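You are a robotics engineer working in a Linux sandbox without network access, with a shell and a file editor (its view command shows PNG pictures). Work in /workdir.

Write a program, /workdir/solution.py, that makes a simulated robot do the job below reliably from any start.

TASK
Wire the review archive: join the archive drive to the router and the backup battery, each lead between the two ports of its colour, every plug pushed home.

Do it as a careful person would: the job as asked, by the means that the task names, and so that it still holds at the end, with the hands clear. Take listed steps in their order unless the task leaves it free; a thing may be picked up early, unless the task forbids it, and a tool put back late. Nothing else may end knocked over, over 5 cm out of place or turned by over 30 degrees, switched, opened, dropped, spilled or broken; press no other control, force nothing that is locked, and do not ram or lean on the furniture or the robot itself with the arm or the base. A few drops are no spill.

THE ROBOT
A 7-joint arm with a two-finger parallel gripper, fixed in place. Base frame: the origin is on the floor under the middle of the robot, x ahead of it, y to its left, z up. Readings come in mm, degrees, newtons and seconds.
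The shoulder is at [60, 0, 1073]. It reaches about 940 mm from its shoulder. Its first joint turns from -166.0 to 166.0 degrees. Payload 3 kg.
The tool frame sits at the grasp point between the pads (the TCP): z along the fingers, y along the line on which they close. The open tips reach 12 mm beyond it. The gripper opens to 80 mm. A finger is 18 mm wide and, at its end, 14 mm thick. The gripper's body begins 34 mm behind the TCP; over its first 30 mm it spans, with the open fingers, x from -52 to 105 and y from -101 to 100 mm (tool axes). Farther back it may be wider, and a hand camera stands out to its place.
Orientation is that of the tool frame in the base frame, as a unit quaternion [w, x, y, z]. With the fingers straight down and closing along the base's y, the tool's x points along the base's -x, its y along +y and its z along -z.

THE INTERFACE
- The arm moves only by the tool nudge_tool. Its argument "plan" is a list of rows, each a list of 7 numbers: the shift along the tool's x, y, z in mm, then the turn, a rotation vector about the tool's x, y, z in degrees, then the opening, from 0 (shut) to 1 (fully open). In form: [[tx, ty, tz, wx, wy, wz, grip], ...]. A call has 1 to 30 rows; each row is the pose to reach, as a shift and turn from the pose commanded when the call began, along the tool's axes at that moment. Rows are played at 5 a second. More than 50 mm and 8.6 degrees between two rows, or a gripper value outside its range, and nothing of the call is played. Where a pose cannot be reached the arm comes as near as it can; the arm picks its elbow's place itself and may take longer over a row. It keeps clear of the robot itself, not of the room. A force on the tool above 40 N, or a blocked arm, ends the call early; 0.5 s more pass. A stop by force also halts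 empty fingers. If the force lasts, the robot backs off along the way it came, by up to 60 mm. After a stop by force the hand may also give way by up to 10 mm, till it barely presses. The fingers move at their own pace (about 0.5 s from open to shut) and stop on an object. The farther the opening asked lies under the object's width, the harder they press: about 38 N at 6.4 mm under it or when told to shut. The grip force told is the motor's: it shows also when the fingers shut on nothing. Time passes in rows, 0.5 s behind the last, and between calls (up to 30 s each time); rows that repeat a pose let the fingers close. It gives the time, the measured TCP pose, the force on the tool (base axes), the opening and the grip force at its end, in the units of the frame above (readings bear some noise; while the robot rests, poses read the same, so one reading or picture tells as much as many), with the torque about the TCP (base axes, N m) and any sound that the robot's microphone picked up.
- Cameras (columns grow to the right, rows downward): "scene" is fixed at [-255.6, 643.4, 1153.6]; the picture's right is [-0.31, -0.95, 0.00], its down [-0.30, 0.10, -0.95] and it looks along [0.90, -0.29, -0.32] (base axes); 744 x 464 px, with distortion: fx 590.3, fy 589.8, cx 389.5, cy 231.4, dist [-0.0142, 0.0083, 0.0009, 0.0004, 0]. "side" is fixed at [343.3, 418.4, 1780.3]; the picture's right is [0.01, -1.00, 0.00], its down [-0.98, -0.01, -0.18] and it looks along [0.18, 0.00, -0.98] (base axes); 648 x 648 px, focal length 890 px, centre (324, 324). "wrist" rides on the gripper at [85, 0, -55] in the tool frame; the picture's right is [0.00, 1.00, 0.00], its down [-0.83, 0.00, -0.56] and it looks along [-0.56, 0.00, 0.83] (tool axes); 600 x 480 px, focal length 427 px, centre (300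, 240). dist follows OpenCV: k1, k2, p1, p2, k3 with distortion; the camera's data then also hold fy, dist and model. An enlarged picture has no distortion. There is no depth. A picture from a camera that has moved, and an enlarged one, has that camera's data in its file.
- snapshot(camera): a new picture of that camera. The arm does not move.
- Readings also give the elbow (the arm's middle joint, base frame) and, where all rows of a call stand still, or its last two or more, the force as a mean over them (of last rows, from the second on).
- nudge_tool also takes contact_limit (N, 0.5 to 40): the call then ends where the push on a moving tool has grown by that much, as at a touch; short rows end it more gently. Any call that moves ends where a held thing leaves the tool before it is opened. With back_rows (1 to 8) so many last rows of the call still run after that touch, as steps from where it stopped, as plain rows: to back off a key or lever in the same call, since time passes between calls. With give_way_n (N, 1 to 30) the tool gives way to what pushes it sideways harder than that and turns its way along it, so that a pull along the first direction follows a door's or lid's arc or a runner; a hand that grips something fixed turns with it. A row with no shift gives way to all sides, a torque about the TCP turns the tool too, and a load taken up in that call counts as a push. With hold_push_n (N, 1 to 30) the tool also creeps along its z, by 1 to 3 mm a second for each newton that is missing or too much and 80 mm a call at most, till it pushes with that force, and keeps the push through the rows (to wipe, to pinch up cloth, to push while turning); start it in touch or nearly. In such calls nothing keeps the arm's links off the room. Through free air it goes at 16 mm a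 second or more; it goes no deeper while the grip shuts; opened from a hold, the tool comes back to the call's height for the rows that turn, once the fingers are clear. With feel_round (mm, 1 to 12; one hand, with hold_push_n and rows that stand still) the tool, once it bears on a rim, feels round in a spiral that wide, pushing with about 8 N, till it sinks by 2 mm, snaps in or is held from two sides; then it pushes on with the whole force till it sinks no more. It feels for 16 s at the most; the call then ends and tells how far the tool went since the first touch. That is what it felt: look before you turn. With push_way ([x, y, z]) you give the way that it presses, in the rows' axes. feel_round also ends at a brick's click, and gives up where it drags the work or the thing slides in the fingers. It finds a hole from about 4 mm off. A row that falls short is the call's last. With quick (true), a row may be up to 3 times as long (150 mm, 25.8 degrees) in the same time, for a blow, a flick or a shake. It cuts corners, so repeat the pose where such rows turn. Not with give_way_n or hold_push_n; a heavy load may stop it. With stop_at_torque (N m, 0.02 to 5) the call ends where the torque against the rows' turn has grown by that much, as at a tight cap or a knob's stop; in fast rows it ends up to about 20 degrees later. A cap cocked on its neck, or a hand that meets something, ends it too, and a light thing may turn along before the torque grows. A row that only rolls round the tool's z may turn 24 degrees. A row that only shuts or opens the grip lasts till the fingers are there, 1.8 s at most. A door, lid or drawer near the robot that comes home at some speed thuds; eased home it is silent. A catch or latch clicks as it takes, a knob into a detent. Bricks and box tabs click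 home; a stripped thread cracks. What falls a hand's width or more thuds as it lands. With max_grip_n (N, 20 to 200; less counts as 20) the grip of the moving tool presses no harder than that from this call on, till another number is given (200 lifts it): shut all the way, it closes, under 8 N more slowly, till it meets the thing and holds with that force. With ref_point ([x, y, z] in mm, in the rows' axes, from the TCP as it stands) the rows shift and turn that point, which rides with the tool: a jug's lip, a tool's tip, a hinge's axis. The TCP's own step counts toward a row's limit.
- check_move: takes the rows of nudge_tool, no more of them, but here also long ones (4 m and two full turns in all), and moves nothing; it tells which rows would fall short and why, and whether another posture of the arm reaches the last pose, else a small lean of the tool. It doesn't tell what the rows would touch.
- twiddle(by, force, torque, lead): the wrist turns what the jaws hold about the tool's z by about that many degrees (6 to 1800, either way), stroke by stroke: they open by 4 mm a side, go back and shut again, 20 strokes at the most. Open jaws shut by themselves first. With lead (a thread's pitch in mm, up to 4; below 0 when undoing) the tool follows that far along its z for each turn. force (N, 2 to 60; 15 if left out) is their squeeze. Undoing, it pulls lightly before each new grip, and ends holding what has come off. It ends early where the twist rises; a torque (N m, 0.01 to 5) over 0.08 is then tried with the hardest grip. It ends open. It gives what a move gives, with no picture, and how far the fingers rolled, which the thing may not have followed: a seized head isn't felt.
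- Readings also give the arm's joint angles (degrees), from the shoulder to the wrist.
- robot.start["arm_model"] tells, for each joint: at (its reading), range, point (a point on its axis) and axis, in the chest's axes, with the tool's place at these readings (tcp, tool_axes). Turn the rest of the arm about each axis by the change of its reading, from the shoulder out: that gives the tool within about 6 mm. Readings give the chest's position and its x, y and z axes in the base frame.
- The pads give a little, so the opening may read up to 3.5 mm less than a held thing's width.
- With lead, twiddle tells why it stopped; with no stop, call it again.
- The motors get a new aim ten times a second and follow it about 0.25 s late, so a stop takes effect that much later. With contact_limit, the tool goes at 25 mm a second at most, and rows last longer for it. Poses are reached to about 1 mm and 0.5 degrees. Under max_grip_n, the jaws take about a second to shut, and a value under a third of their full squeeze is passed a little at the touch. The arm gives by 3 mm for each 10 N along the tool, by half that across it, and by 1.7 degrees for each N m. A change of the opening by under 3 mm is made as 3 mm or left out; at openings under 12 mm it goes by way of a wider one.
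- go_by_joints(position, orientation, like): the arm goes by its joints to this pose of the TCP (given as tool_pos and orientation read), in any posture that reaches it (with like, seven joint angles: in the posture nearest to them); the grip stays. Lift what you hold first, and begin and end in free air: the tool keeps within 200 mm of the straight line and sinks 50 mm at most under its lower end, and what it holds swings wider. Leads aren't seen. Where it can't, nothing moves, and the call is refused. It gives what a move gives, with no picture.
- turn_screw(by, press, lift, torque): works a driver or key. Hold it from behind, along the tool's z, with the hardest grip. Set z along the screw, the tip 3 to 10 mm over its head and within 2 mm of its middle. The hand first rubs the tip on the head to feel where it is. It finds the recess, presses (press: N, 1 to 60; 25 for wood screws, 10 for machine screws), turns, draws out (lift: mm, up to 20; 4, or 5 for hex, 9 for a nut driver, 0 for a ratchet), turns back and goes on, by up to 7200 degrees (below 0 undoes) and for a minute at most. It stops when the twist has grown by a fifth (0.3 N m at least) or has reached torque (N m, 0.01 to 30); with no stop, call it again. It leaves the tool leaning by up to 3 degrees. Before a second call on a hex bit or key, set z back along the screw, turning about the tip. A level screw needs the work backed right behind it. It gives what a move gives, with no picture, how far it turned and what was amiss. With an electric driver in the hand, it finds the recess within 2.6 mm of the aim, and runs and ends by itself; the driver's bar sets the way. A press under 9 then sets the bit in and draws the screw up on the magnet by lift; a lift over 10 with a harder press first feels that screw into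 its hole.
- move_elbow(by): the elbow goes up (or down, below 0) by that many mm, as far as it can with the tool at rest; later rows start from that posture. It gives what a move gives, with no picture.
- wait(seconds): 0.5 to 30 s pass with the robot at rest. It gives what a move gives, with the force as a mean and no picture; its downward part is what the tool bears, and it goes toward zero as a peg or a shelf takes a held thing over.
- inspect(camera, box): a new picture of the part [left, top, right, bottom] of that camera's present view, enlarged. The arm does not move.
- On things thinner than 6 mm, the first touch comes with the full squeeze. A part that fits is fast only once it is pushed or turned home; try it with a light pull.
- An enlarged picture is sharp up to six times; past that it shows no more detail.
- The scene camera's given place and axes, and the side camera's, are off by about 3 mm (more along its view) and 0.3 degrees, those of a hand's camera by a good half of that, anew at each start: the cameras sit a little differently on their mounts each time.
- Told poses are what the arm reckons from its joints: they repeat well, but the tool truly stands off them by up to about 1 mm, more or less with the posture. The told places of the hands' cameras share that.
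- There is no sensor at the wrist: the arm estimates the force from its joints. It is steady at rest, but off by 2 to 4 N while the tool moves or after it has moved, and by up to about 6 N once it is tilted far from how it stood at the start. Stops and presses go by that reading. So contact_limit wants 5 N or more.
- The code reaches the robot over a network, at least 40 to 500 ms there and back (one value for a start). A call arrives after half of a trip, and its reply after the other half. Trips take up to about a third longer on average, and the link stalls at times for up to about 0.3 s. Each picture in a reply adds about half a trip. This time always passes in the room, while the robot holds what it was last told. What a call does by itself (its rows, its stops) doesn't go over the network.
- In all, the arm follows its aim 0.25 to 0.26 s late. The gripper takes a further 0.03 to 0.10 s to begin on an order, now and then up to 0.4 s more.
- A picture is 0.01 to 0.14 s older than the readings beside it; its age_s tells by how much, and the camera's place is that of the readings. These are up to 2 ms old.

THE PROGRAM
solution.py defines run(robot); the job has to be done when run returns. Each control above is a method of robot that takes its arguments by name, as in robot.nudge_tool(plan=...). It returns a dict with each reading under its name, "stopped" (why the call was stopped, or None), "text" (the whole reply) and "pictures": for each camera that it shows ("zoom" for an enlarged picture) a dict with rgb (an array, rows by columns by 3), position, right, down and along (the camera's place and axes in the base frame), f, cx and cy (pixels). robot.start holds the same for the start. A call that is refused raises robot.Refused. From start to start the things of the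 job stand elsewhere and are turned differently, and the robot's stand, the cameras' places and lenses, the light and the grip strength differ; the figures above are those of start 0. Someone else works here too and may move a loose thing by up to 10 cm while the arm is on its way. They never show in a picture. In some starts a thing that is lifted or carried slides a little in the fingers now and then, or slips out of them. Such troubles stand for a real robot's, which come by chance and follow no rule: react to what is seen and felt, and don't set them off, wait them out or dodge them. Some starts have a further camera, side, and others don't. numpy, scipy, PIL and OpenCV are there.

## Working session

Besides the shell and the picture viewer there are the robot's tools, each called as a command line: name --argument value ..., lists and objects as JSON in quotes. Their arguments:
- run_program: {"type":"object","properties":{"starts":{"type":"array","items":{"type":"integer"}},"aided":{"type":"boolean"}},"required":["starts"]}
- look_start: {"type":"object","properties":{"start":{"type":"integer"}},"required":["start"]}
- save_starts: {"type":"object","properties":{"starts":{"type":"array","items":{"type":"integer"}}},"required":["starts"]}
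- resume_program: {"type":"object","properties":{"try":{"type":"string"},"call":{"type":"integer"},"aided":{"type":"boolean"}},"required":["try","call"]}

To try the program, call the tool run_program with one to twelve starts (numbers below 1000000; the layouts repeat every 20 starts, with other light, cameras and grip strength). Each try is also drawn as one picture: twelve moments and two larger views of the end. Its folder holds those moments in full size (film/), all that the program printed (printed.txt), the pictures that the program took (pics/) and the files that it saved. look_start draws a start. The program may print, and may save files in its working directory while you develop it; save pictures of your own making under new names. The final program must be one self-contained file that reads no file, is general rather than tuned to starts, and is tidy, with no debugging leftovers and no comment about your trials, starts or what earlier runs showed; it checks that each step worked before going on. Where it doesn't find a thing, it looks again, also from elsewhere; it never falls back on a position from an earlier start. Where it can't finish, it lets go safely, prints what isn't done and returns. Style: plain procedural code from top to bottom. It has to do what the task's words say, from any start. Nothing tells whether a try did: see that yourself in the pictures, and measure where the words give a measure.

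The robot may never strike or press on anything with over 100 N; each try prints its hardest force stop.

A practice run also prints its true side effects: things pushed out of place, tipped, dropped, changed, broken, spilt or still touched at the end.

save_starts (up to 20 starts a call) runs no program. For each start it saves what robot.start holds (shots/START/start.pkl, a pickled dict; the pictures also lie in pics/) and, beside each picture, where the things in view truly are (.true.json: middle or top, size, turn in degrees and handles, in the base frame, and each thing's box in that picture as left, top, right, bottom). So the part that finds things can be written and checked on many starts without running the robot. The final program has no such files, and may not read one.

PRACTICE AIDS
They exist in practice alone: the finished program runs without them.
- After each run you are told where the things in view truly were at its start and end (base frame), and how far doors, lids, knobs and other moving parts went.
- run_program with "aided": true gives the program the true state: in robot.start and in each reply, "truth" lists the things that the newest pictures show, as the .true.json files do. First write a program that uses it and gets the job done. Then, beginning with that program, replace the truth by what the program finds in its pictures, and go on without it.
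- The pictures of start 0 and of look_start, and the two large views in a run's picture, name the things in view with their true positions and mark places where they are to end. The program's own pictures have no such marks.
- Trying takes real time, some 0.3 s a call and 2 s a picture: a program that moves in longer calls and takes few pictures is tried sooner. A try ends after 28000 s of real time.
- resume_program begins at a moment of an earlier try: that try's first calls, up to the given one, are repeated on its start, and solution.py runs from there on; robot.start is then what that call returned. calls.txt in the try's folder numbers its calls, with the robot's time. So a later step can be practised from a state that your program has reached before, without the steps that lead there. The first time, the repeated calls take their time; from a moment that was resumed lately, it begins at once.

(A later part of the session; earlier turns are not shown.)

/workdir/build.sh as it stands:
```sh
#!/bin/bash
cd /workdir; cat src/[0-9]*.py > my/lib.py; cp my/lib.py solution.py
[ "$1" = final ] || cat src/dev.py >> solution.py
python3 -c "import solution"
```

```bash
cd /workdir && cat src/60_plan.py
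```

```text
# ---------------------------------------------------------------- choosing what to do

def tip_depth(axes):
    """How far the lowest edge of the fingers lies under the TCP."""
    return float(np.abs(axes[2]) @ [9.0, 0.0, 12.0])


def hand_blocks(opening):
    """Fingers with the space between them, then body, plug housing and camera: [low, high] in the tool frame."""
    half = opening / 2
    return np.array([[[-9, -half - 15, -10], [9, half + 15, 12]], [[-10, -half - 26, -34], [10, half + 26, -10]],
                     [[-21, -102, -110], [21, 102, -34]], [[-54, -22, -110], [-21, 22, -44]],
                     [[21, -16, -110], [108, 16, -62]], [[84, -15, -62], [102, 15, -50]]])


def room(points, pos, axes, blocks, lifts=(0.0,)):
    """The least distance between the points and these parts of the hand, also when it is lifted so far."""
    near = points[np.linalg.norm((points - pos)[:, :2], axis=1) < np.abs(blocks).max() + 60.0]
    local = np.concatenate([(near - pos - UP * lift) @ axes for lift in lifts])[:, None]
    outside = np.maximum(np.maximum(blocks[:, 0] - local, local - blocks[:, 1]), 0.0)
    return float(np.sqrt((outside ** 2).sum(axis=-1).min(initial=1e4)))


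def loose_points(job, but=None):
    """Points on the cords and the loose plugs, all but this plug and the first bit of its cord."""
    parts = [plug_points(plug) for plug in job["plugs"] if plug is not but]
    for colour, points in job["cords"].items():
        if but and colour == but["colour"]:
            local = (points - but["pos"]) @ but["axes"]
            points = points[(np.abs(local[:, 0]) > 40.0) | (np.abs(local[:, 1]) > 15.0)]
        parts.append(points)
    return np.concatenate(parts)


def wrist_roll(pos, yaw):
    """About the angle of the last joint, with the hand there and turned to this bearing."""
    return wrap(bearing(pos - SHOULDER) - yaw - np.mean(ROLLS)) + np.mean(ROLLS)


def skew(pos, yaw):
    """How much further than to this bearing the hand has to be turned there, for the wrist's sake."""
    return wrist_roll(pos, yaw) - np.clip(wrist_roll(pos, yaw), *ROLLS)


def in_reach(pos, axes):
    wrist = pos - 215.0 * axes[:, 2]
    return np.linalg.norm(wrist - SHOULDER) < 790.0 and abs(skew(pos, hand_yaw(axes))) < 3.0


def grip_pose(plug, grip):
    """The TCP's place and axes for this grip on the plug. Fingers set askew turn the plug as they shut."""
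    yaw = bearing(plug["axes"][:, 0])
    axes = hand_axes(yaw + skew(plug["pos"], yaw), grip["tilt"])
    return plug["pos"] - grip["back"] * level(yaw) + UP * (tip_depth(axes) + grip["low"] - BODY[2] / 2), axes


def find_grip(job, plug, others, margin=5.0):
    """The best way to take the plug that keeps the hand off all else, or None."""
    wider = 0.3 * abs(skew(plug["pos"], bearing(plug["axes"][:, 0])))
    for tilt in (15.0, 23.0):
        for low, back, opening in ((2.2, 6.0, 34.0), (2.2, 6.0, 26.0), (5.0, 6.0, 32.0), (5.0, 6.0, 25.0),
                                   (2.2, 9.0, 26.0), (5.0, 9.0, 25.0)):
            grip = {"tilt": tilt, "low": low, "back": back, "opening": opening + wider}
            pos, axes = grip_pose(plug, grip)
            blocks = hand_blocks(grip["opening"])
            if not in_reach(pos, axes) or room(job["firm"], pos, axes, blocks) < margin:
                break
            if room(others, pos, axes, blocks[:2], LIFTS) > 2.5:
                return grip
    return None


def sweep_length(job, plug):
    """How far the plug has to come out from the devices to be gripped with room to spare."""
    for length in np.arange(20.0, 130.0, 6.0):
        if find_grip(job, {**plug, "pos": plug["pos"] + length * job["row"][:, 1]}, np.zeros((0, 3)), margin=16.0):
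            return length
    return 130.0


def sweep_holds(job, plug):
    """Points to sweep at, from the plug on along its cord, and how high over the desk the fingertips go there."""
    cord = job["cords"][plug["colour"]]
    cord = cord[cord[:, 2] < job["desk"] + 4.0]
    distance = np.linalg.norm(cord - plug["pos"], axis=1)
    rings = [cord[np.abs(distance - reach) < 3.0] for reach in np.arange(32.0, 180.0, 12.0)]
    on_cord = [(np.median(ring, axis=0), 0.3) for ring in rings if len(ring)]
    return [(plug["pos"] - 9.0 * plug["axes"][:, 0], 3.0), *on_cord]


def find_sweep(job, plug):
    """A stroke of the fingertips behind the plug, or behind its cord, that draws it away from the devices.

    Where the lead lies too near them for that, the hand is turned round and leans with its camera over them.
    """
    things, blocks, out = loose_points(job), hand_blocks(4.0), job["row"][:, 1]
    holds, length = sweep_holds(job, plug), sweep_length(job, plug)
    upright = [hand_axes(job["yaw"], tilt) for tilt in (8.0, 15.0, 21.0, 26.0)]
    leaning = [hand_axes(job["yaw"] + turn, -37.0) for turn in (180.0, 165.0, 150.0)]
    for stances, margin in ((upright, 4.0), (leaning, 2.0)):
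        for (point, low), axes in product(holds, stances):
            for behind in np.arange(10.0, 42.0, 2.0):
                pos = point - behind * out + UP * (job["desk"] + low + tip_depth(axes) - point[2])
                if room(things, pos, axes, blocks[:2], LIFTS) > 2.5:
                    stroke = min(length + (5.0 if low > 1.0 else 25.0), 140.0 - in_row(job, pos)[1])
                    if stroke > 15.0 and room(job["firm"], pos, axes, blocks, LIFTS) > margin and in_reach(pos, axes):
                        return {"pos": pos, "axes": axes, "stroke": stroke * out}
                    break
    return None


def find_tug(job, colour, end):
    """Where to pinch the lead near this end, and the clear spot to lift it to so that the end comes free."""
    others = np.concatenate([points for other, points in job["cords"].items() if other != colour]
                            + [plug_points(plug) for plug in job["plugs"]])
    cord, blocks, pinches = job["cords"][colour], hand_blocks(16.0), []
    cord = cord[in_row(job, cord)[:, 1] < DESK_DEPTH]
    distance = np.linalg.norm((cord - end)[:, :2], axis=1)
    for reach in np.arange(40.0, 280.0, 8.0):
        ring = cord[np.abs(distance - reach) < 2.0]
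        piece = cord[np.linalg.norm(cord - np.median(ring, axis=0), axis=1) < 12.0] if len(ring) else ring
        if len(piece) < 15:
            continue
        point = piece.mean(axis=0)
        along = np.append(np.linalg.svd((piece - point)[:, :2], full_matrices=False)[2][0], 0.0)
        x = np.clip(in_row(job, point + 70.0 * unit(point - end))[0], 190.0 - DESK_REACH, DESK_REACH - 190.0)
        spots = [from_row(job, x, y, 80.0) for y in (140.0, 170.0, 200.0)]
        spot = max(spots, key=lambda spot: free_radius(others, spot + end - point, 100.0))
        for axes in (hand_axes(bearing(way), 5.0) for way in (along, -along)):
            pos = np.array([*point[:2], max(job["desk"] + 0.5, point[2] - 8.0) + tip_depth(axes)])
            if all(in_reach(place, axes) and room(job["firm"], place, axes, blocks) > 5.0 for place in (pos, spot)):
                clear = room(others, pos, axes, blocks[:2], LIFTS)
                pinches.append((min(clear, 3.5) - reach / 100.0, {"pos": pos, "axes": axes, "spot": spot}))
    return max(pinches, key=lambda pinch: pinch[0])[1] if pinches else None


def stuck_ends(job, colour):
    """Where the lead's plugs lie that can't be taken; for one that doesn't show, where its cord ends."""
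    plugs, cord = free_ends(job, colour), job["cords"][colour]
    known = [thing["pos"] for thing in plugs + [port for port in ports_of(job, colour) if port["plug"]]]
    if len(known) < 2 and len(cord):
        return [cord[np.argmax(np.linalg.norm(cord - (known[0] if known else cord.mean(axis=0)), axis=1))]]
    stuck = [plug for plug in plugs if not find_grip(job, plug, loose_points(job, but=plug))]
    return [plug["pos"] for plug in stuck or plugs]


def port_places(job, colour):
    return [in_row(job, port["pos"])[0] for port in ports_of(job, colour)]


def free_ends(job, colour):
    """The lead's loose plugs, from left to right."""
    return sorted((plug for plug in job["plugs"] if plug["colour"] == colour), key=lambda p: -in_row(job, p["pos"])[0])


def in_the_way(job, colour, other):
    """Whether the lead lies where the other one has yet to make its arch."""
    def within(points, side, out):
        x, y, _ = in_row(job, points).T
        return np.sum((x > min(places) - side) & (x < max(places) + side) & (y < ARCH + out))

    places = port_places(job, other)
    plugs = np.array([plug["pos"] for plug in free_ends(job, colour)]).reshape(-1, 3)
    there = within(job["cords"][colour], 25.0, 8.0) > 30 or within(plugs, 45.0, 25.0) > 0
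    return there and bool(empty_ports(job, other))


def laying_out(job, order):
    """The (plug, place) moves that part the leads: the last to the front, the middle right, the first left."""
    first, middle, last = order
    ends = {colour: free_ends(job, colour) for colour in order}
    moves = []
    if len(ends[last]) == 2 and (in_the_way(job, last, first) or in_the_way(job, last, middle)):
        for plug, mate in sorted([ends[last], ends[last][::-1]], key=lambda pair: in_row(job, pair[0]["pos"])[1]):
            (x, y, _), (mate_x, mate_y, _) = in_row(job, plug["pos"]), in_row(job, mate["pos"])
            length = max(np.hypot(x - mate_x, y - mate_y) + 10.0, 350.0)
            if y < OUTER_LANE - 15.0:
                along = np.sign(x - mate_x) * np.sqrt(length ** 2 - (OUTER_LANE - mate_y) ** 2)
                moves.append((plug, mate, from_row(job, mate_x + along, OUTER_LANE, 0.0)))
    if len(ends[middle]) == 2 and in_the_way(job, middle, first):
        moves.append((*ends[middle][::-1], from_row(job, min(port_places(job, middle)) - 240.0, 155.0, 0.0)))
    if len(ends[first]) == 2 and in_row(job, ends[first][1]["pos"])[0] < min(port_places(job, first)) - 40.0:
        moves.append((*ends[first], from_row(job, max(port_places(job, first)) + 240.0, 160.0, 0.0)))
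    return [move for move in moves if np.linalg.norm(move[0]["pos"] - move[2]) > 15.0]


def pluggings(job, colour):
    """The lead's (plug, port) pairs, left to left; first the one that leaves the least slack."""
    plugs, ports = free_ends(job, colour), empty_ports(job, colour)
    if len(plugs) == 1 and len(ports) == 2:
        on_left = in_row(job, plugs[0]["pos"])[0] > np.median(in_row(job, job["cords"][colour])[:, 0])
        ports = ports[:1] if on_left else ports[1:]
    pairs = list(zip(plugs, ports))
    return sorted(pairs, key=lambda pair: -max(np.linalg.norm(plug["pos"] - pair[1]["pos"]) * (plug is not pair[0])
                                               for plug in plugs))
```

```bash
cd /workdir && cat src/30_camera.py src/40_ports.py src/50_map.py
```

```text
# ---------------------------------------------------------------- cameras

def as_view(picture):
    """A picture with its camera's axes as one matrix: columns right, down, along."""
    axes = np.column_stack([picture["right"], picture["down"], picture["along"]])
    return {"rgb": picture["rgb"], "pos": np.array(picture["position"], float),
            "axes": Rotation.from_matrix(axes).as_matrix(), "f": picture["f"],
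            "centre": np.array([picture["cx"], picture["cy"]]) - 0.5}


def remounted(view, mount):
    """The view with a correction of the camera's mount: a shift and a turn in its own axes."""
    return {**view, "pos": view["pos"] + view["axes"] @ mount[:3], "axes": view["axes"] @ turned(mount[3:])}


def project(view, points):
    local = (np.asarray(points, float) - view["pos"]) @ view["axes"]
    return view["centre"] + view["f"] * local[..., :2] / np.maximum(local[..., 2:], 1e-3)


def rays(view, pixels):
    flat = (np.asarray(pixels, float) - view["centre"]) / view["f"]
    return np.concatenate([flat, np.ones_like(flat[..., :1])], axis=-1) @ view["axes"].T


def at_height(view, pixels, z):
    ray = rays(view, pixels)
    return view["pos"] + ray * (z - view["pos"][2]) / np.minimum(ray[..., 2:], -1e-3)


def snapshot(job):
    return remounted(as_view(job["robot"].snapshot(camera="wrist")["pictures"]["wrist"]), job["mount"])


def enlarged(job, view, pixel, width):
    """An enlargement of the hand camera's present view, so many pixels wide round this pixel."""
    size = np.array(view["rgb"].shape[1::-1])
    span = np.round(size * min(1.0, width / size[0]))
    corner = np.clip(np.round(pixel - span / 2), 0, size - span)
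    reply = job["robot"].inspect(camera="wrist", box=[int(v) for v in (*corner, *(corner + span))])
    return remounted(as_view(reply["pictures"]["zoom"]), job["mount"])


def sample(image, pixels):
    """The image's values at these pixels, which may lie between whole ones."""
    grid = np.asarray(pixels, np.float32)
    flat = grid.reshape(-1, grid.shape[-2], 2)
    values = cv2.remap(image, flat, None, cv2.INTER_LINEAR, borderMode=cv2.BORDER_REPLICATE)
    return values.reshape(grid.shape[:-1] + image.shape[2:])


def chroma(rgb, colour):
    """By how much each pixel leans to the colour."""
    red, green, blue = np.moveaxis(rgb.astype(np.float32), -1, 0)
    if colour == "yellow":
        return np.minimum(red, green) - blue
    if colour == "red":
        return red - np.maximum(green, blue)
    return green - np.maximum(red, blue) if colour == "green" else blue - np.maximum(red, green)


def colour_mask(rgb, colour):
    purity = chroma(rgb, colour) / (rgb.max(axis=-1) + 25.0)
    if colour == "red":
        return (purity > 0.30) & (chroma(rgb, "yellow") < 0.4 * chroma(rgb, "red"))
    return purity > {"yellow": 0.42, "green": 0.20, "blue": 0.22}[colour]


def edge_offsets(image, pixels, normals, reach):
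    """How far along each outward normal the image falls off most steeply, and how steeply."""
    steps = np.linspace(-reach, reach, 41)
    profile = sample(image, pixels[:, None] + steps[:, None] * normals[:, None])
    fall = np.maximum(profile[:, :-2] - profile[:, 2:], 0.0)
    steepest = fall.max(axis=1, keepdims=True)
    near = np.abs(np.arange(fall.shape[1]) - fall.argmax(axis=1)[:, None]) <= 6
    weight = np.maximum(fall - 0.4 * steepest, 0.0) * near + 1e-6
    return weight @ steps[1:-1] / weight.sum(axis=1), steepest[:, 0]


# ---------------------------------------------------------------- finding the ports

def sharp_corners(image, quad):
    """The corners of a coloured square, from straight lines through its four edges."""
    lines = []
    for start, end in zip(quad, np.roll(quad, -1, axis=0)):
        along = unit(end - start)
        normal = np.array([along[1], -along[0]])
        pixels = start + np.linspace(0.18, 0.82, 24)[:, None] * (end - start)
        reach = max(2.0, 0.05 * np.sqrt(cv2.contourArea(quad.astype(np.float32))))
        offsets, _ = edge_offsets(image, pixels, np.tile(normal, (len(pixels), 1)), reach)
        edge = (pixels + offsets[:, None] * normal).astype(np.float32)
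        dx, dy, x, y = cv2.fitLine(edge, cv2.DIST_HUBER, 0.5, 0.01, 0.01).ravel()
        lines.append(np.cross([x, y, 1.0], [x + dx, y + dy, 1.0]))
    corners = np.cross(np.roll(lines, 1, axis=0), lines)
    return corners[:, :2] / corners[:, 2:]


def label_corners(port):
    """Top left, top right, bottom right and bottom left, as seen from in front of the port."""
    offsets = np.array([[0, 1, 1], [0, -1, 1], [0, -1, -1], [0, 1, -1]]) * [0.0, *LABEL / 2]
    return port[:3] + offsets @ flat_axes(port[3]).T


def find_labels(view):
    """The port labels that show whole: (colour, corner pixels, [x, y, z, bearing into the port])."""
    found = []
    size = np.array(view["rgb"].shape[1::-1])
    for colour in (*LEADS, "yellow"):
        mask = colour_mask(view["rgb"], colour).astype(np.uint8)
        image = cv2.GaussianBlur(chroma(view["rgb"], colour), (0, 0), 0.8)
        for contour in cv2.findContours(mask, cv2.RETR_EXTERNAL, cv2.CHAIN_APPROX_NONE)[0]:
            area = cv2.contourArea(contour)
            if area < 200:
                continue
            quad = cv2.approxPolyN(cv2.convexHull(contour).astype(np.float32), 4).reshape(-1, 2).astype(float)
            if len(quad) != 4 or area < 0.86 * cv2.contourArea(quad.astype(np.float32)):
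                continue
            middle = quad.mean(axis=0, keepdims=True)
            has_socket = sample(image, middle)[0] < 0.65 * sample(image, middle + 0.65 * (quad - middle)).min()
            if not has_socket or quad.min() < 3 or (size - quad).min() < 4:
                continue
            quad = sharp_corners(image, quad)
            ray = rays(view, quad)
            rise_of = ray[:, 2] / np.linalg.norm(ray[:, :2], axis=1)
            quad = np.roll(quad, -int(np.argmax(rise_of + np.roll(rise_of, -1))), axis=0)
            ray = rays(view, quad.mean(axis=0))
            guess = [*view["pos"] + ray * view["f"] * LABEL[0] / np.linalg.norm(quad[1] - quad[0]), bearing(ray)]
            fit = least_squares(lambda port: (project(view, label_corners(port)) - quad).ravel(), guess)
            if np.abs(fit.fun).max() < 0.5 + 0.025 * np.sqrt(area):
                found.append((colour, quad, fit.x))
    return found


def note_labels(ports, view):
    """Add the view's labels to the ports that they belong to, or as new ports."""
    for colour, quad, guess in find_labels(view):
        same = [port for port in ports if port["colour"] == colour and np.linalg.norm(
            project(view, port["pos"]) - quad.mean(axis=0)) < 1.3 * np.linalg.norm(quad[1] - quad[0])]
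        if same:
            same[0]["seen"].append((view, quad))
        else:
            ports.append({"colour": colour, "pos": guess[:3], "yaw": guess[3], "seen": [(view, quad)],
                          "plug": None, "home": False})


def adjust_ports(ports, mount_slack, height=None):
    """Fit all ports, and the camera's mount, to all that was seen of them; returns the mount."""
    def misfit(values):
        errors = [values[:6] / mount_slack]
        for port, place in zip(ports, values[6:].reshape(-1, 4)):
            for view, quad in port["seen"]:
                error = (project(remounted(view, values[:6]), label_corners(place)) - quad).ravel()
                outward = unit((quad - quad.mean(axis=0)).ravel())  # blur changes the size, so trust it less
                errors.append((error - 0.8 * (error @ outward) * outward) / (0.12 + 0.0004 * view["f"]))
        if height is not None:
            errors.append(np.repeat(values[8::4] - height, 9) / 1.5)
        return np.concatenate(errors)

    guess = np.concatenate([np.zeros(6)] + [[*port["pos"], port["yaw"]] for port in ports])
    values = least_squares(misfit, guess, loss="soft_l1", x_scale="jac", max_nfev=60).x
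    for port, place in zip(ports, values[6:].reshape(-1, 4)):
        port["pos"], port["yaw"] = place[:3], place[3]
    return values[:6]


def all_ports_seen(ports):
    return all(sum(port["colour"] == colour for port in ports) >= 2 for colour in LEADS)


def work_place(job):
    """Roughly where the coloured things are, from the fixed camera."""
    view = as_view(job["robot"].snapshot(camera="scene")["pictures"]["scene"])
    pos = job["aim"][0]
    rows, columns = np.nonzero(colour_mask(view["rgb"], "green") | colour_mask(view["rgb"], "blue"))
    pixels = np.column_stack([columns, rows]) if len(rows) > 30 else view["centre"][None]
    return np.median(at_height(view, pixels, pos[2] - 300.0), axis=0)


def spot_ports(job):
    """Look along the desk from well above until two ports of each colour have shown."""
    ports = []
    middle = work_place(job)
    azimuth, distance = bearing(middle), np.linalg.norm(middle[:2])
    for swing, nearer in ((0, 0), (15, 0), (-15, 0), (0, 90), (30, 40), (-30, 40), (0, -90), (50, 0), (-50, 0)):
        ahead = level(azimuth + swing)
        pos = ahead * np.clip(distance - 190.0 + nearer, 380.0, 640.0) + UP * (middle[2] + 220.0)
        swing_to(job, pos, hand_axes(azimuth + swing, 10.0))
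        note_labels(ports, snapshot(job))
        if swing < 0 and all_ports_seen(ports):
            break
    if ports:
        adjust_ports(ports, np.full(6, 1e-3))
    return ports


def survey_ports(job):
    """Measure every port from close by, in the posture that will plug it; True if all are there."""
    ports = spot_ports(job)
    if not ports:
        return False
    frame = flat_axes(np.median([port["yaw"] for port in ports]))
    across, (depth, _, height) = -frame[:, 1], np.median([port["pos"] @ frame for port in ports], axis=0)
    ports = sorted((port for port in ports if np.hypot(*(port["pos"] @ frame)[::2] - [depth, height]) < 50.0),
                   key=lambda p: p["pos"] @ across)
    for port in ports:
        for aside in (0.0, -40.0, 40.0) if port is ports[len(ports) // 2] else (0.0,):
            pos = port["pos"] - (85.0 + abs(aside) / 3) * level(port["yaw"] + aside)
            pos[2], axes = height + 55.0, hand_axes(port["yaw"] + aside, 18.0)
            travel(job, [(np.array([pos[0], pos[1], job["aim"][0][2]]), axes), (pos, axes)])
            view = snapshot(job)
            note_labels(ports, view)
            if port["colour"] in LEADS:
                note_labels(ports, enlarged(job, view, project(view, port["pos"]), 150))
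        adjust_ports(ports, np.full(6, 1e-3))
    job["ports"] = sorted((port for port in ports if len(port["seen"]) > 1), key=lambda p: p["pos"] @ across)
    if not all_ports_seen(job["ports"]):
        return False
    settle_ports(job, np.median([port["pos"][2] for port in job["ports"]]) - PORT_HEIGHT)
    return True


def settle_ports(job, desk):
    """Fit the ports and the camera's mount to a desk of this height, and lay out the row."""
    ports = job["ports"]
    job["mount"] = adjust_ports(ports, MOUNT_SLACK, desk + PORT_HEIGHT)
    middle = np.mean([port["pos"] for port in ports], axis=0)
    job["desk"], job["yaw"] = desk, float(np.mean([port["yaw"] for port in ports]))
    job["origin"], job["row"] = np.array([middle[0], middle[1], desk]), flat_axes(job["yaw"] + 90.0)


# ---------------------------------------------------------------- mapping the desk
# Row coordinates: x to the left along the devices, y out from their fronts, z up from the desk.

def from_row(job, x, y, z):
    return job["origin"] + np.stack(np.broadcast_arrays(x, y, z), axis=-1) @ job["row"].T


def in_row(job, points):
    return (points - job["origin"]) @ job["row"]


def disc(diameter):
    return cv2.getStructuringElement(cv2.MORPH_ELLIPSE, (diameter, diameter))


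def with_masks(view):
    """The view with a mask for each colour, carried on beneath cords of the other colours."""
    masks = {colour: colour_mask(view["rgb"], colour).astype(np.uint8) for colour in (*LEADS, "yellow")}
    for colour in LEADS:
        others = cv2.dilate(np.max([masks[other] for other in LEADS if other != colour], axis=0), disc(5))
        masks[colour] |= cv2.morphologyEx(masks[colour], cv2.MORPH_CLOSE, disc(11)) & others
        masks[colour + " wide"] = cv2.dilate(masks[colour], disc(7))
    return {**view, "masks": masks}


def filled(job, mask, points):
    """Which of the points fall on this mask in every view of the desk that has them in sight."""
    seen, solid = np.zeros(points.shape[:-1], bool), np.ones(points.shape[:-1], bool)
    for view in job["views"]:
        pixels = np.round(project(view, points)).astype(int)
        clipped = np.clip(pixels, 0, np.array(view["rgb"].shape[1::-1]) - 1)
        inside = (pixels == clipped).all(axis=-1)
        solid &= ~inside | (view["masks"][mask][clipped[..., 1], clipped[..., 0]] > 0)
        seen |= inside
    return seen & solid


def grid(*ranges):
    """All points of a block; each range is (from, to, number of points)."""
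    return np.stack(np.meshgrid(*[np.linspace(*span) for span in ranges]), axis=-1).reshape(-1, 3)


def loose_plugs(job, colour):
    """The plugs of this colour that lie on the desk: the body's middle, and axes with x to the tip."""
    x, y = np.meshgrid(np.arange(-DESK_REACH, DESK_REACH), np.arange(0.0, DESK_DEPTH + 60.0))
    outline = filled(job, colour, from_row(job, x, y, 8.0)).astype(np.uint8)
    bodies = cv2.morphologyEx(outline, cv2.MORPH_OPEN, disc(11))
    plugs = []
    for contour in cv2.findContours(bodies, cv2.RETR_EXTERNAL, cv2.CHAIN_APPROX_NONE)[0]:
        area = cv2.contourArea(contour)
        middle = contour.reshape(-1, 2).mean(axis=0)
        if area < 220.0 or middle[1] < 7.0:
            continue
        pos = from_row(job, middle[0] - DESK_REACH, middle[1], BODY[2] / 2)
        yaws = np.arange(0.0, 360.0, 4.0)
        scores = np.array([plug_likeness(job, colour, pos, flat_axes(yaw)) for yaw in yaws])
        yaw = yaws[np.argmax(scores + np.roll(scores, 1) + np.roll(scores, -1))]
        plugs.append({"colour": colour, "pos": pos, "axes": flat_axes(yaw), "score": scores.max()})
    return sorted(plugs, key=lambda plug: -plug["score"])[:2]


def plug_likeness(job, colour, pos, axes):
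    """High where a body and a sleeve of this colour show in this pose, with none of it beside or ahead."""
    parts = ((1.0, grid((-12, 12, 13), (-7, 7, 8), (0, 0, 1))), (0.5, grid((-24, -15, 10), (-2, 2, 3), (0, 0, 1))),
             (-0.5, grid((-12, 12, 13), (-11, 11, 2), (0, 0, 1))), (-0.5, grid((17, 24, 8), (-6, 6, 5), (0, 0, 1))))
    return sum(weight * filled(job, colour, pos + points @ axes.T).mean() for weight, points in parts)


# ---------------------------------------------------------------- measuring a plug

def outline_points(view, pos, axes):
    """Points on the body's edges that form its outline in the view, with their outward normals there."""
    half = BODY / 2 - BODY_ROUNDING
    corners = grid(*[(-size, size, 2) for size in half])
    pixels = project(view, pos + corners @ axes.T)
    order = cv2.convexHull(pixels.astype(np.float32), returnPoints=False).ravel()
    points, normals = [], []
    for start, end in zip(order, np.roll(order, -1)):
        along = pixels[end] - pixels[start]
        count = int(np.ceil(12 * np.linalg.norm(along) / np.ptp(pixels, axis=0).max()))
        for share in (np.arange(count) + 1.0) / (count + 1):
            points.append(corners[start] + share * (corners[end] - corners[start]))
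            normals.append(unit([along[1], -along[0]]))
    return np.array(points), np.array(normals)


def fit_plug(views, colour, pos, axes, slack, reaches=(4.0, 2.5, 1.2)):
    """Fit the body to its coloured outline. slack: how far it may be off along and about its own axes.

    Returns its middle, its axes and the share of the outline that fits in the worst of the views.
    """
    images = [cv2.GaussianBlur(chroma(view["rgb"], colour), (0, 0), 0.6 * view["f"] / 427.0) for view in views]

    def posed(values):
        return pos + axes @ values[:3], axes @ turned(values[3:])

    def gaps(values, view, points, normals, edge):
        middle, frame = posed(values)
        places = middle + points @ frame.T
        scale = view["f"] / ((places - view["pos"]) @ view["axes"][:, 2])
        return ((project(view, places) - edge) * normals).sum(axis=1) / scale + BODY_ROUNDING

    values = np.zeros(6)
    for reach in reaches:
        edges, counts = [], []
        for view, image in zip(views, images):
            middle, frame = posed(values)
            points, normals = outline_points(view, middle, frame)
            scale = view["f"] / np.linalg.norm(middle - view["pos"])
            pixels = project(view, middle + points @ frame.T) + BODY_ROUNDING * scale * normals
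            offsets, _ = edge_offsets(image, pixels, normals, max(2.0, reach * scale))
            edge = pixels + offsets[:, None] * normals
            inner, outer = (sample(image, edge + side * max(1.5, 0.8 * scale) * normals) for side in (-1, 1))
            clear = (inner > 10.0) & (outer < 0.55 * inner)
            edges.append((view, points[clear], normals[clear], edge[clear]))
            counts.append(len(points))
        values = least_squares(
            lambda v: np.concatenate([v / slack / 2] + [gaps(v, *edge) / (0.25 * reach) for edge in edges]),
            values, loss="cauchy", max_nfev=20).x
    shares = [np.sum(np.abs(gaps(values, *edge)) < 0.8) / count for edge, count in zip(edges, counts)]
    return *posed(values), min(shares)
```

```bash
cd /workdir && cat src/55_survey.py src/dev.py; cat res.sh; cat my/sum.py; ls runs | tail -15
```

```text
# ---------------------------------------------------------------- the state of the desk

def cord_points(job):
    """Points along the leads, by colour: each coloured pixel at the height where the views agree best."""
    heights = np.arange(2.0, 66.0, 3.0)
    frame = np.float32([[0, 0], [400, 0], [400, 300], [0, 300]])
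    images = [np.dstack([view["masks"][colour] for colour in LEADS]).astype(np.float32) for view in job["views"]]
    found = {colour: [] for colour in LEADS}
    for view, image in zip(job["views"], images):
        rows, columns, kinds = np.nonzero(image * (np.indices(image.shape[:2]).sum(axis=0) % 2)[..., None])
        overlaps = []
        for height in heights:
            places = at_height(view, frame, job["desk"] + height)
            warps = [cv2.warpPerspective(picture, cv2.getPerspectiveTransform(
                np.float32(project(other, places)), frame), image.shape[1::-1], borderValue=(0.5, 0.5, 0.5))
                for other, picture in zip(job["views"], images) if other is not view]
            overlaps.append(cv2.blur(image * sum(warps), (11, 11))[rows, columns, kinds] * (1.0 - 0.002 * height))
        height = heights[np.argmax(overlaps, axis=0)]
        height[height < 7.0] = CORD / 2
        points = at_height(view, np.column_stack([columns, rows]), job["desk"] + height[:, None])
        x, y, _ = in_row(job, points).T
        wanted = (np.abs(x) < DESK_REACH) & (y > 8.0) & (y < DESK_DEPTH + 60.0)
        for kind, colour in enumerate(LEADS):
            mine = points[wanted & (kinds == kind)]
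            found[colour].append(mine[filled(job, colour + " wide", mine)])
    return {colour: np.concatenate(parts) for colour, parts in found.items()}


def plug_points(plug):
    """Points that fill a plug's body and tip."""
    half = BODY / 2
    points = grid((-half[0], half[0] + TIP[plug["colour"]], 14), (-half[1], half[1], 6), (-half[2], half[2], 5))
    return plug["pos"] + points @ plug["axes"].T


def seated_plug(port, gap=0.0):
    """The plug as it sits in the port, with this gap between its body and the device."""
    axes = flat_axes(port["yaw"])
    return {"colour": port["colour"], "pos": port["pos"] - (BODY[0] / 2 + gap) * axes[:, 0], "axes": axes}


def plug_in_port(job, port):
    """The plug that sticks in the port, with its gap, or None."""
    plug = seated_plug(port, 3.0)
    rear = plug["pos"] + grid((-9, -3, 4), (-5, 5, 5), (0, 0, 1)) @ plug["axes"].T
    if filled(job, port["colour"], rear).mean() < 0.6:
        return None
    pos, _, _ = fit_plug(in_sight(job["views"], plug["pos"]), port["colour"], plug["pos"], plug["axes"],
                         np.array([5.0, 0.5, 0.5, 0.5, 0.5, 0.5]), reaches=(5.0, 3.0, 2.0))
    gap = (port["pos"] - pos) @ plug["axes"][:, 0] - BODY[0] / 2
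    return {**seated_plug(port, gap), "gap": gap}


def in_sight(views, point):
    return [view for view in views
            if (np.abs(project(view, point) - view["centre"]) < np.array(view["rgb"].shape[1::-1]) / 2 - 20).all()]


def firm_points(job):
    """Points on all that the hand must keep off: devices, their brackets, walls, seated plugs and ornaments."""
    places = np.sort(in_row(job, np.array([port["pos"] for port in job["ports"]]))[:, 0])
    devices = np.split(places, np.flatnonzero(np.diff(places) > 85.0) + 1)
    doubts = [0.0 if len(ports) > 1 else 35.0 for ports in devices]  # one port alone is not a device's middle
    span = (places[0] - 40.0 - 2 * doubts[0], places[-1] + 40.0 + 2 * doubts[-1], 125)
    fixed = [grid(span, (0, 0, 1), (0, BOX_HEIGHT, 20)), grid(span, (-60, 0, 8), (BOX_HEIGHT, BOX_HEIGHT, 1)),
             grid((-WALLS, WALLS, 2), (-60, DESK_DEPTH + 60, 38), (0, 160, 17))]
    fixed += [grid((ports.mean() - 13.0 - doubt, ports.mean() + 13.0 + doubt, 15), (0, 22, 5), (7, 7, 1))
              for ports, doubt in zip(devices, doubts)]
    space = from_row(job, *grid((-DESK_REACH, DESK_REACH, 150), (-40, DESK_DEPTH, 42), (8, 120, 15)).T)
    seated = [plug_points(port["plug"]) for port in job["ports"] if port["plug"]]
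    return np.concatenate([from_row(job, *np.concatenate(fixed).T), space[filled(job, "yellow", space)], *seated])


def map_desk(job, shift=0.0):
    """Look at the desk from three places above it, and note plugs, cords and obstacles."""
    set_opening(job, 4.0)
    side = np.sign(in_row(job, job["aim"][0])[0] + 0.5)
    job["views"] = []
    for x, y, tilt in ((170.0 * side, 220.0, -15.0), (0.0, 420.0, 6.0), (-170.0 * side, 220.0, -15.0)):
        axes = hand_axes(job["yaw"], tilt)
        swing_to(job, from_row(job, x + shift, y + abs(shift) / 2, 470.0) - axes @ CAMERA, axes)
        job["views"].append(with_masks(snapshot(job)))
    read_map(job)


def read_map(job):
    """A plug is home once it has snapped in. That is checked if one was heard to pop, or too many lie about."""
    job["plugs"] = []
    for colour in LEADS:
        plugs, ports = loose_plugs(job, colour), ports_of(job, colour)
        in_doubt = "pop" in job["sounds"] or len(plugs) + sum(port["home"] for port in ports) > 2
        for port in ports:
            port["plug"] = plug_in_port(job, port)
            if in_doubt and (not port["plug"] or port["plug"]["gap"] > HOME_GAP):
                port["home"] = False
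            if port["home"] and not port["plug"]:
                port["plug"] = {**seated_plug(port), "gap": 0.0}
        job["plugs"] += plugs[:len(empty_ports(job, colour))]
    job["sounds"].clear()
    job["cords"] = cord_points(job)
    job["firm"] = firm_points(job)


def ports_of(job, colour):
    return [port for port in job["ports"] if port["colour"] == colour]


def empty_ports(job, colour):
    return [port for port in ports_of(job, colour) if not port["plug"]]


def feel_desk(job):
    """Touch a free spot of the desk until two touches agree, and fit the ports to its true height."""
    spots = from_row(job, *grid((-200, 200, 21), (110, 210, 11), (0, 0, 1)).T)
    things = np.concatenate(list(job["cords"].values()))
    spot = max(spots, key=lambda spot: free_radius(things, spot, 60.0))
    axes = hand_axes(job["yaw"], 15.0)
    reach_down(job, spot + UP * (tip_depth(axes) + 10.0), axes, 4.0)
    touches = []
    while len(touches) < 4 and not move(job, spot + UP * (tip_depth(axes) - 15.0), step=1.0, contact_limit=6.0):
        touches.append(job["reply"]["tool_pos"][2] - tip_depth(axes))
        move(job, job["aim"][0] + UP * 5.0)
        if len(touches) > 1 and abs(touches[-1] - touches[-2]) < 0.7:
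            settle_ports(job, np.mean(touches[-2:]))
            return


# ======== development logging
import pickle as _pk, time as _tm
_G={'n':0};SLEEVE=10.0
def _uv(job,p):
    q=in_row(job,np.asarray(p,float)); return '(%d,%d,%.0f)'%(-q[0],q[1],q[2])
def _pl(job,p): return p['colour'][0]+_uv(job,p['pos'])+'%d'%wrap(bearing(p['axes'][:,0])-job['yaw'])
def _log(*a):
    print(*a,file=open('log.txt','a'))
def _wrap(name,after):
    f=globals()[name]
    def g(*a,**k):
        r=f(*a,**k); after(r,*a,**k); return r
    globals()[name]=g
def _map(r,job):
    _G['n']+=1
    _log('MAP',_G['n'],'t=%.0f'%job['reply']['time'],' '.join(_pl(job,p) for p in job['plugs']),'| in:',' '.join('%s%.1f'%(p['colour'][0],p['plug']['gap']) for p in job['ports'] if p['plug']))
    _pk.dump({k:([{a:b for a,b in p.items() if a!='seen'} for p in v] if k=='ports' else [{a:b for a,b in p.items() if a!='masks'} for p in v] if k=='views' else v) for k,v in job.items() if k not in('robot','reply','firm','cords','tries','misses')},open('map%02d.pkl'%_G['n'],'wb'))
def _read(r,job,reply):
    t=reply['text'];h=[l for l in t.split('\n') if l.startswith('heard') or 'out of reach' in l]
    if (reply['stopped'] and 'it sank' not in reply['stopped']) or h: _log('     !',_uv(job,reply['tool_pos']) if 'origin' in job else '','t=%.0f'%reply['time'],'F',reply['ft_force'],'op',reply['opening'],str(reply['stopped'])[:60],[x[:110] for x in h])
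def _held(r): return None if r is None else '%s pitch %.1f'%(r[0].round(1),turn_of(hand_axes(0,0)@r[1])[1])
def _fit(r,views,colour,pos,axes,slack,**k):
    if slack[0]==0.03: _G['fit']=({k:v for k,v in views[0].items()},colour,pos,axes)
    if slack[0]!=5 and (r[2]<0.7 or slack[0]==0.03 or len(views)==2): _log('     fit',len(views),((r[0]-pos)@axes).round(1),turn_of(axes.T@r[1]).round(1),'%.2f'%r[2])
_wrap('read_map',_map);_wrap('take_reading',_read);_wrap('fit_plug',_fit)
_wrap('settle_ports',lambda r,job,desk=None:_log('mount',job['mount'].round(2),'desk %.1f'%job['desk'],'yaw %.1f'%job['yaw'],'z',[round(p['pos'][2],1) for p in job['ports']],'y',[round(in_row(job,p['pos'])[1],1) for p in job['ports']]))
_wrap('sweep',lambda r,job,s:_log('  SWEEP',_uv(job,s['pos']),'tilt %.0f'%np.degrees(np.arccos(-s['axes'][2,2])),'to',_uv(job,s['pos']+s['stroke']),r))
_wrap('grip_plug',lambda r,job,p,g:_log('  GRIP',_pl(job,p),list(g.values()),'op',job['reply']['opening'],_held(r)))
_wrap('measure_held',lambda r,job,c,h:_log('  HELD',_held(r),'op',job['reply']['opening']))
_wrap('enter_port',lambda r,job,p,h,*a:_log('  ENTER',r,'gap %.1f'%gap_now(job,p,h),'off',((job['aim'][0]+job['aim'][1]@h[0]-p['pos'])@flat_axes(p['yaw']))[1:].round(1)))
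_wrap('push_home',lambda r,job,p:_log('  PUSH',r,_uv(job,job['aim'][0]),'F %.0f'%np.linalg.norm(job['reply']['ft_force']),'t=%.0f'%job['reply']['time']))
_wrap('lay_down',lambda r,job,h,p,y:_log('  LAY',_uv(job,p),'%d'%wrap(y-job['yaw']),r))
_wrap('lift_off',lambda r,job:r or _log('  LIFT FAILED'))
def _truth(job,c):
    t=[t for t in job['robot'].snapshot(camera='wrist').get('truth',[]) if t['name']==c+' plug']
    if not t: return
    pos,axes=measured_pose(job['reply']);t=min(t,key=lambda t:np.linalg.norm(t['centre']-pos))
    _G['k']=_G.get('k',0)+1;_pk.dump((_G['fit'],(pos,axes),t),open('held%02d.pkl'%_G['k'],'wb'))
    _log('     truth',((t['centre']-level(t['yaw']+90)*(TIP[c]-SLEEVE)/2-pos)@axes).round(1),'tilt',t['tilt'],t['foot_top_z'],'hand tilt %.1f'%np.degrees(np.arccos(-axes[2,2])))
_wrap('measure_held',lambda r,job,c,h:'truth' in job['robot'].start and _truth(job,c))
np.set_printoptions(precision=2,suppress=True,linewidth=200,legacy='1.25')
def _cmp(r,job,*a,**k):
    if 'truth' not in job['robot'].start: return
    mine=job['plugs']+[p['plug'] for p in job['ports'] if p['plug']]
    for t in job['robot'].snapshot(camera='scene').get('truth',[]):
        if t['name'].endswith(' plug'):
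            c=t['name'].split()[0];d=min([np.linalg.norm(p['pos']-t['centre']) for p in mine if p['colour']==c],default=999)
            if d>9 or abs(np.diff(t['foot_top_z'])[0]-13)>4.5: _log('  #ODD',c,_uv(job,t['centre']),'d=%.0f'%d,t['tilt'],t['foot_top_z'])
_wrap('map_desk',_cmp)
_wrap('tug',lambda r,job,p:_log('  #TUG',_uv(job,p['pos']),'to',_uv(job,p['spot']),r))
_wrap('press_in',lambda r,job,p:_log('  #PRESS',p['colour'],r))
#!/bin/bash
# res.sh MAPFILE [extra python line]: build a solution that goes on from that map's state
cd /workdir; ./build.sh
cat >> solution.py <<F
def run(robot):
    job=_pk.load(open('/workdir/$1','rb'));job.update({'robot':robot,'reply':robot.start,'aim':measured_pose(robot.start),'grip':0.05,'tries':Counter(),'misses':Counter(),'sounds':set()})
    $2
    wire_up(job)
    print(unfinished(job))
F
import sys,glob,re
for d in sorted(glob.glob('/workdir/runs/%s_start*'%sys.argv[1]),key=lambda d:int(d.split('start')[-1])):
    L=open(d+'/log.txt').read().split('\n')
    seq=''
    for l in L:
        t=l.strip()
        if t.startswith('SWEEP'): seq+='s' if t.endswith('True') else 'S!'
        elif t.startswith('GRIP'): seq+=' '+t[5]+('' if not t.endswith('None') else 'G!')
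        elif t.startswith('LAY'): seq+='l' if t.endswith('True') else 'L!'
        elif t.startswith('HELD None'): seq+='H!'
        elif t.startswith('ENTER False'): seq+='E!'
        elif t.startswith('PUSH'): seq+='+' if 'True' in t else 'P!'
        elif t.startswith('LIFT'): seq+='LIFT!'
        elif t.startswith('!'):
            for w in ('thud','pop','passed its limit','out of reach','leaves','left the'):
                if w in t: seq+='<%s>'%w
        elif t.startswith('#'): seq+='<%s>'%t[1:].split()[0]
    last=[l for l in L if l.startswith('MAP')]
    print(d.split('start')[-1].rjust(4),seq,'||',last[-1][4:] if last else '',open(d+'/printed.txt').read().strip().replace('\n',' ')[:200])
036_start6005
036_start6007
036_start6008
036_start6009
036_start6010
037_start6004
037_start6012
037_start6013
037_start6014
037_start6015
037_start6017
037_start6019
037_start7002
037_start7004
037_start8004
```

```bash
cd /workdir && sed -n 40,56p runs/037_start7002/calls.txt | cut -c1-260; echo; head -20 runs/037_start7002/log.txt; echo; ls runs/037_start7002
```

```text
40 40.9 s go_by_joints
41 41.0 s snapshot
42 44.2 s go_by_joints
43 45.8 s nudge_tool
44 50.4 s nudge_tool
45 52.8 s nudge_tool
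46 55.8 s nudge_tool
47 56.6 s nudge_tool
48 58.7 s nudge_tool
49 59.5 s nudge_tool
50 67.5 s nudge_tool
51 68.6 s nudge_tool
52 69.4 s nudge_tool
53 71.5 s go_by_joints
54 71.6 s snapshot
55 74.1 s go_by_joints
56 74.2 s snapshot

mount [ 0.88 -2.19 -1.12 -0.48 -0.05 -0.18] desk 738.4 yaw 45.2 z [786.7, 786.4, 786.2, 786.3, 786.4, 786.3, 786.7] y [-0.9, -0.8, -0.4, -0.1, 0.2, 0.8, 1.2]
MAP 1 t=41 b(-292,114,6)98 b(43,64,6)-81 g(254,121,6)-97 g(-119,54,6)78 r(135,219,6)-89 r(-244,231,6)90 | in: 
     ! (0,140,16) t=56 F [-0.4, -1.3, 1.7] op 3.4 stopped in row 12: the force on the tool changed by as much  []
     ! (0,140,16) t=59 F [0.8, -1.0, 2.1] op 3.4 stopped in row 8: the force on the tool passed its limit at  []
mount [ 0.89 -0.82 -2.23 -0.44 -0.05 -0.18] desk 740.1 yaw 45.2 z [788.3, 788.1, 787.8, 787.9, 788.0, 787.9, 788.3] y [-0.9, -0.8, -0.4, -0.1, 0.2, 0.8, 1.2]
MAP 2 t=77 b(-292,113,7)98 b(43,64,7)-81 g(253,121,7)-97 g(-119,54,7)78 r(135,219,7)-85 r(-243,230,7)90 | in: 
     fit 2 [ 2.4 -1.7 -3.4] [-0.3 -2.5 -2.9] 0.87
  GRIP g(253,121,7)-97 [15.0, 2.2, 6.0, 34.0] op 15.1 [-3.3 -0.  10.8] pitch 15.0
  LAY (410,155,0) -100 True
MAP 3 t=128 b(-243,112,7)90 b(91,81,7)-77 g(415,155,7)-93 g(48,77,7)70 r(-244,230,7)90 r(135,219,7)-85 | in: 
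  SWEEP (-234,92,16) tilt 8 to (-234,123,16) True
MAP 4 t=160 b(-242,140,7)98 b(92,81,7)-73 g(415,155,7)-93 g(48,77,7)70 r(135,219,7)-85 r(-243,230,7)90 | in: 
     fit 2 [ 1.3  1.1 -2.8] [-0.5 -3.8  2.3] 0.87
  GRIP b(-242,140,7)98 [15.0, 2.2, 6.0, 34.0] op 15.1 [-3.3 -0.  10.8] pitch 15.0
  LAY (-410,160,0) 98 True
MAP 5 t=211 b(-409,156,7)94 b(-77,98,7)-77 g(267,149,7)-93 g(-112,118,7)82 r(135,219,7)-85 r(-243,231,7)90 | in: 
     fit 2 [ 1.6 -1.7 -2.9] [ 0.1 -1.6 -0.8] 0.87
  GRIP g(267,149,7)-93 [15.0, 2.2, 6.0, 34.0] op 15.1 [-3.3 -0.  10.8] pitch 15.0
  LAY (410,155,0) -93 True
MAP 6 t=262 b(-409,156,7)98 b(-77,98,7)-77 g(409,151,7)-89 g(31,127,7)86 r(-243,231,7)90 r(135,219,7)-85 | in: 

calls.txt
film
film.png
log.txt
map01.pkl
map02.pkl
map03.pkl
map04.pkl
map05.pkl
map06.pkl
map07.pkl
map08.pkl
map09.pkl
map10.pkl
map11.pkl
map12.pkl
map13.pkl
pics
printed.txt
solution.py
```

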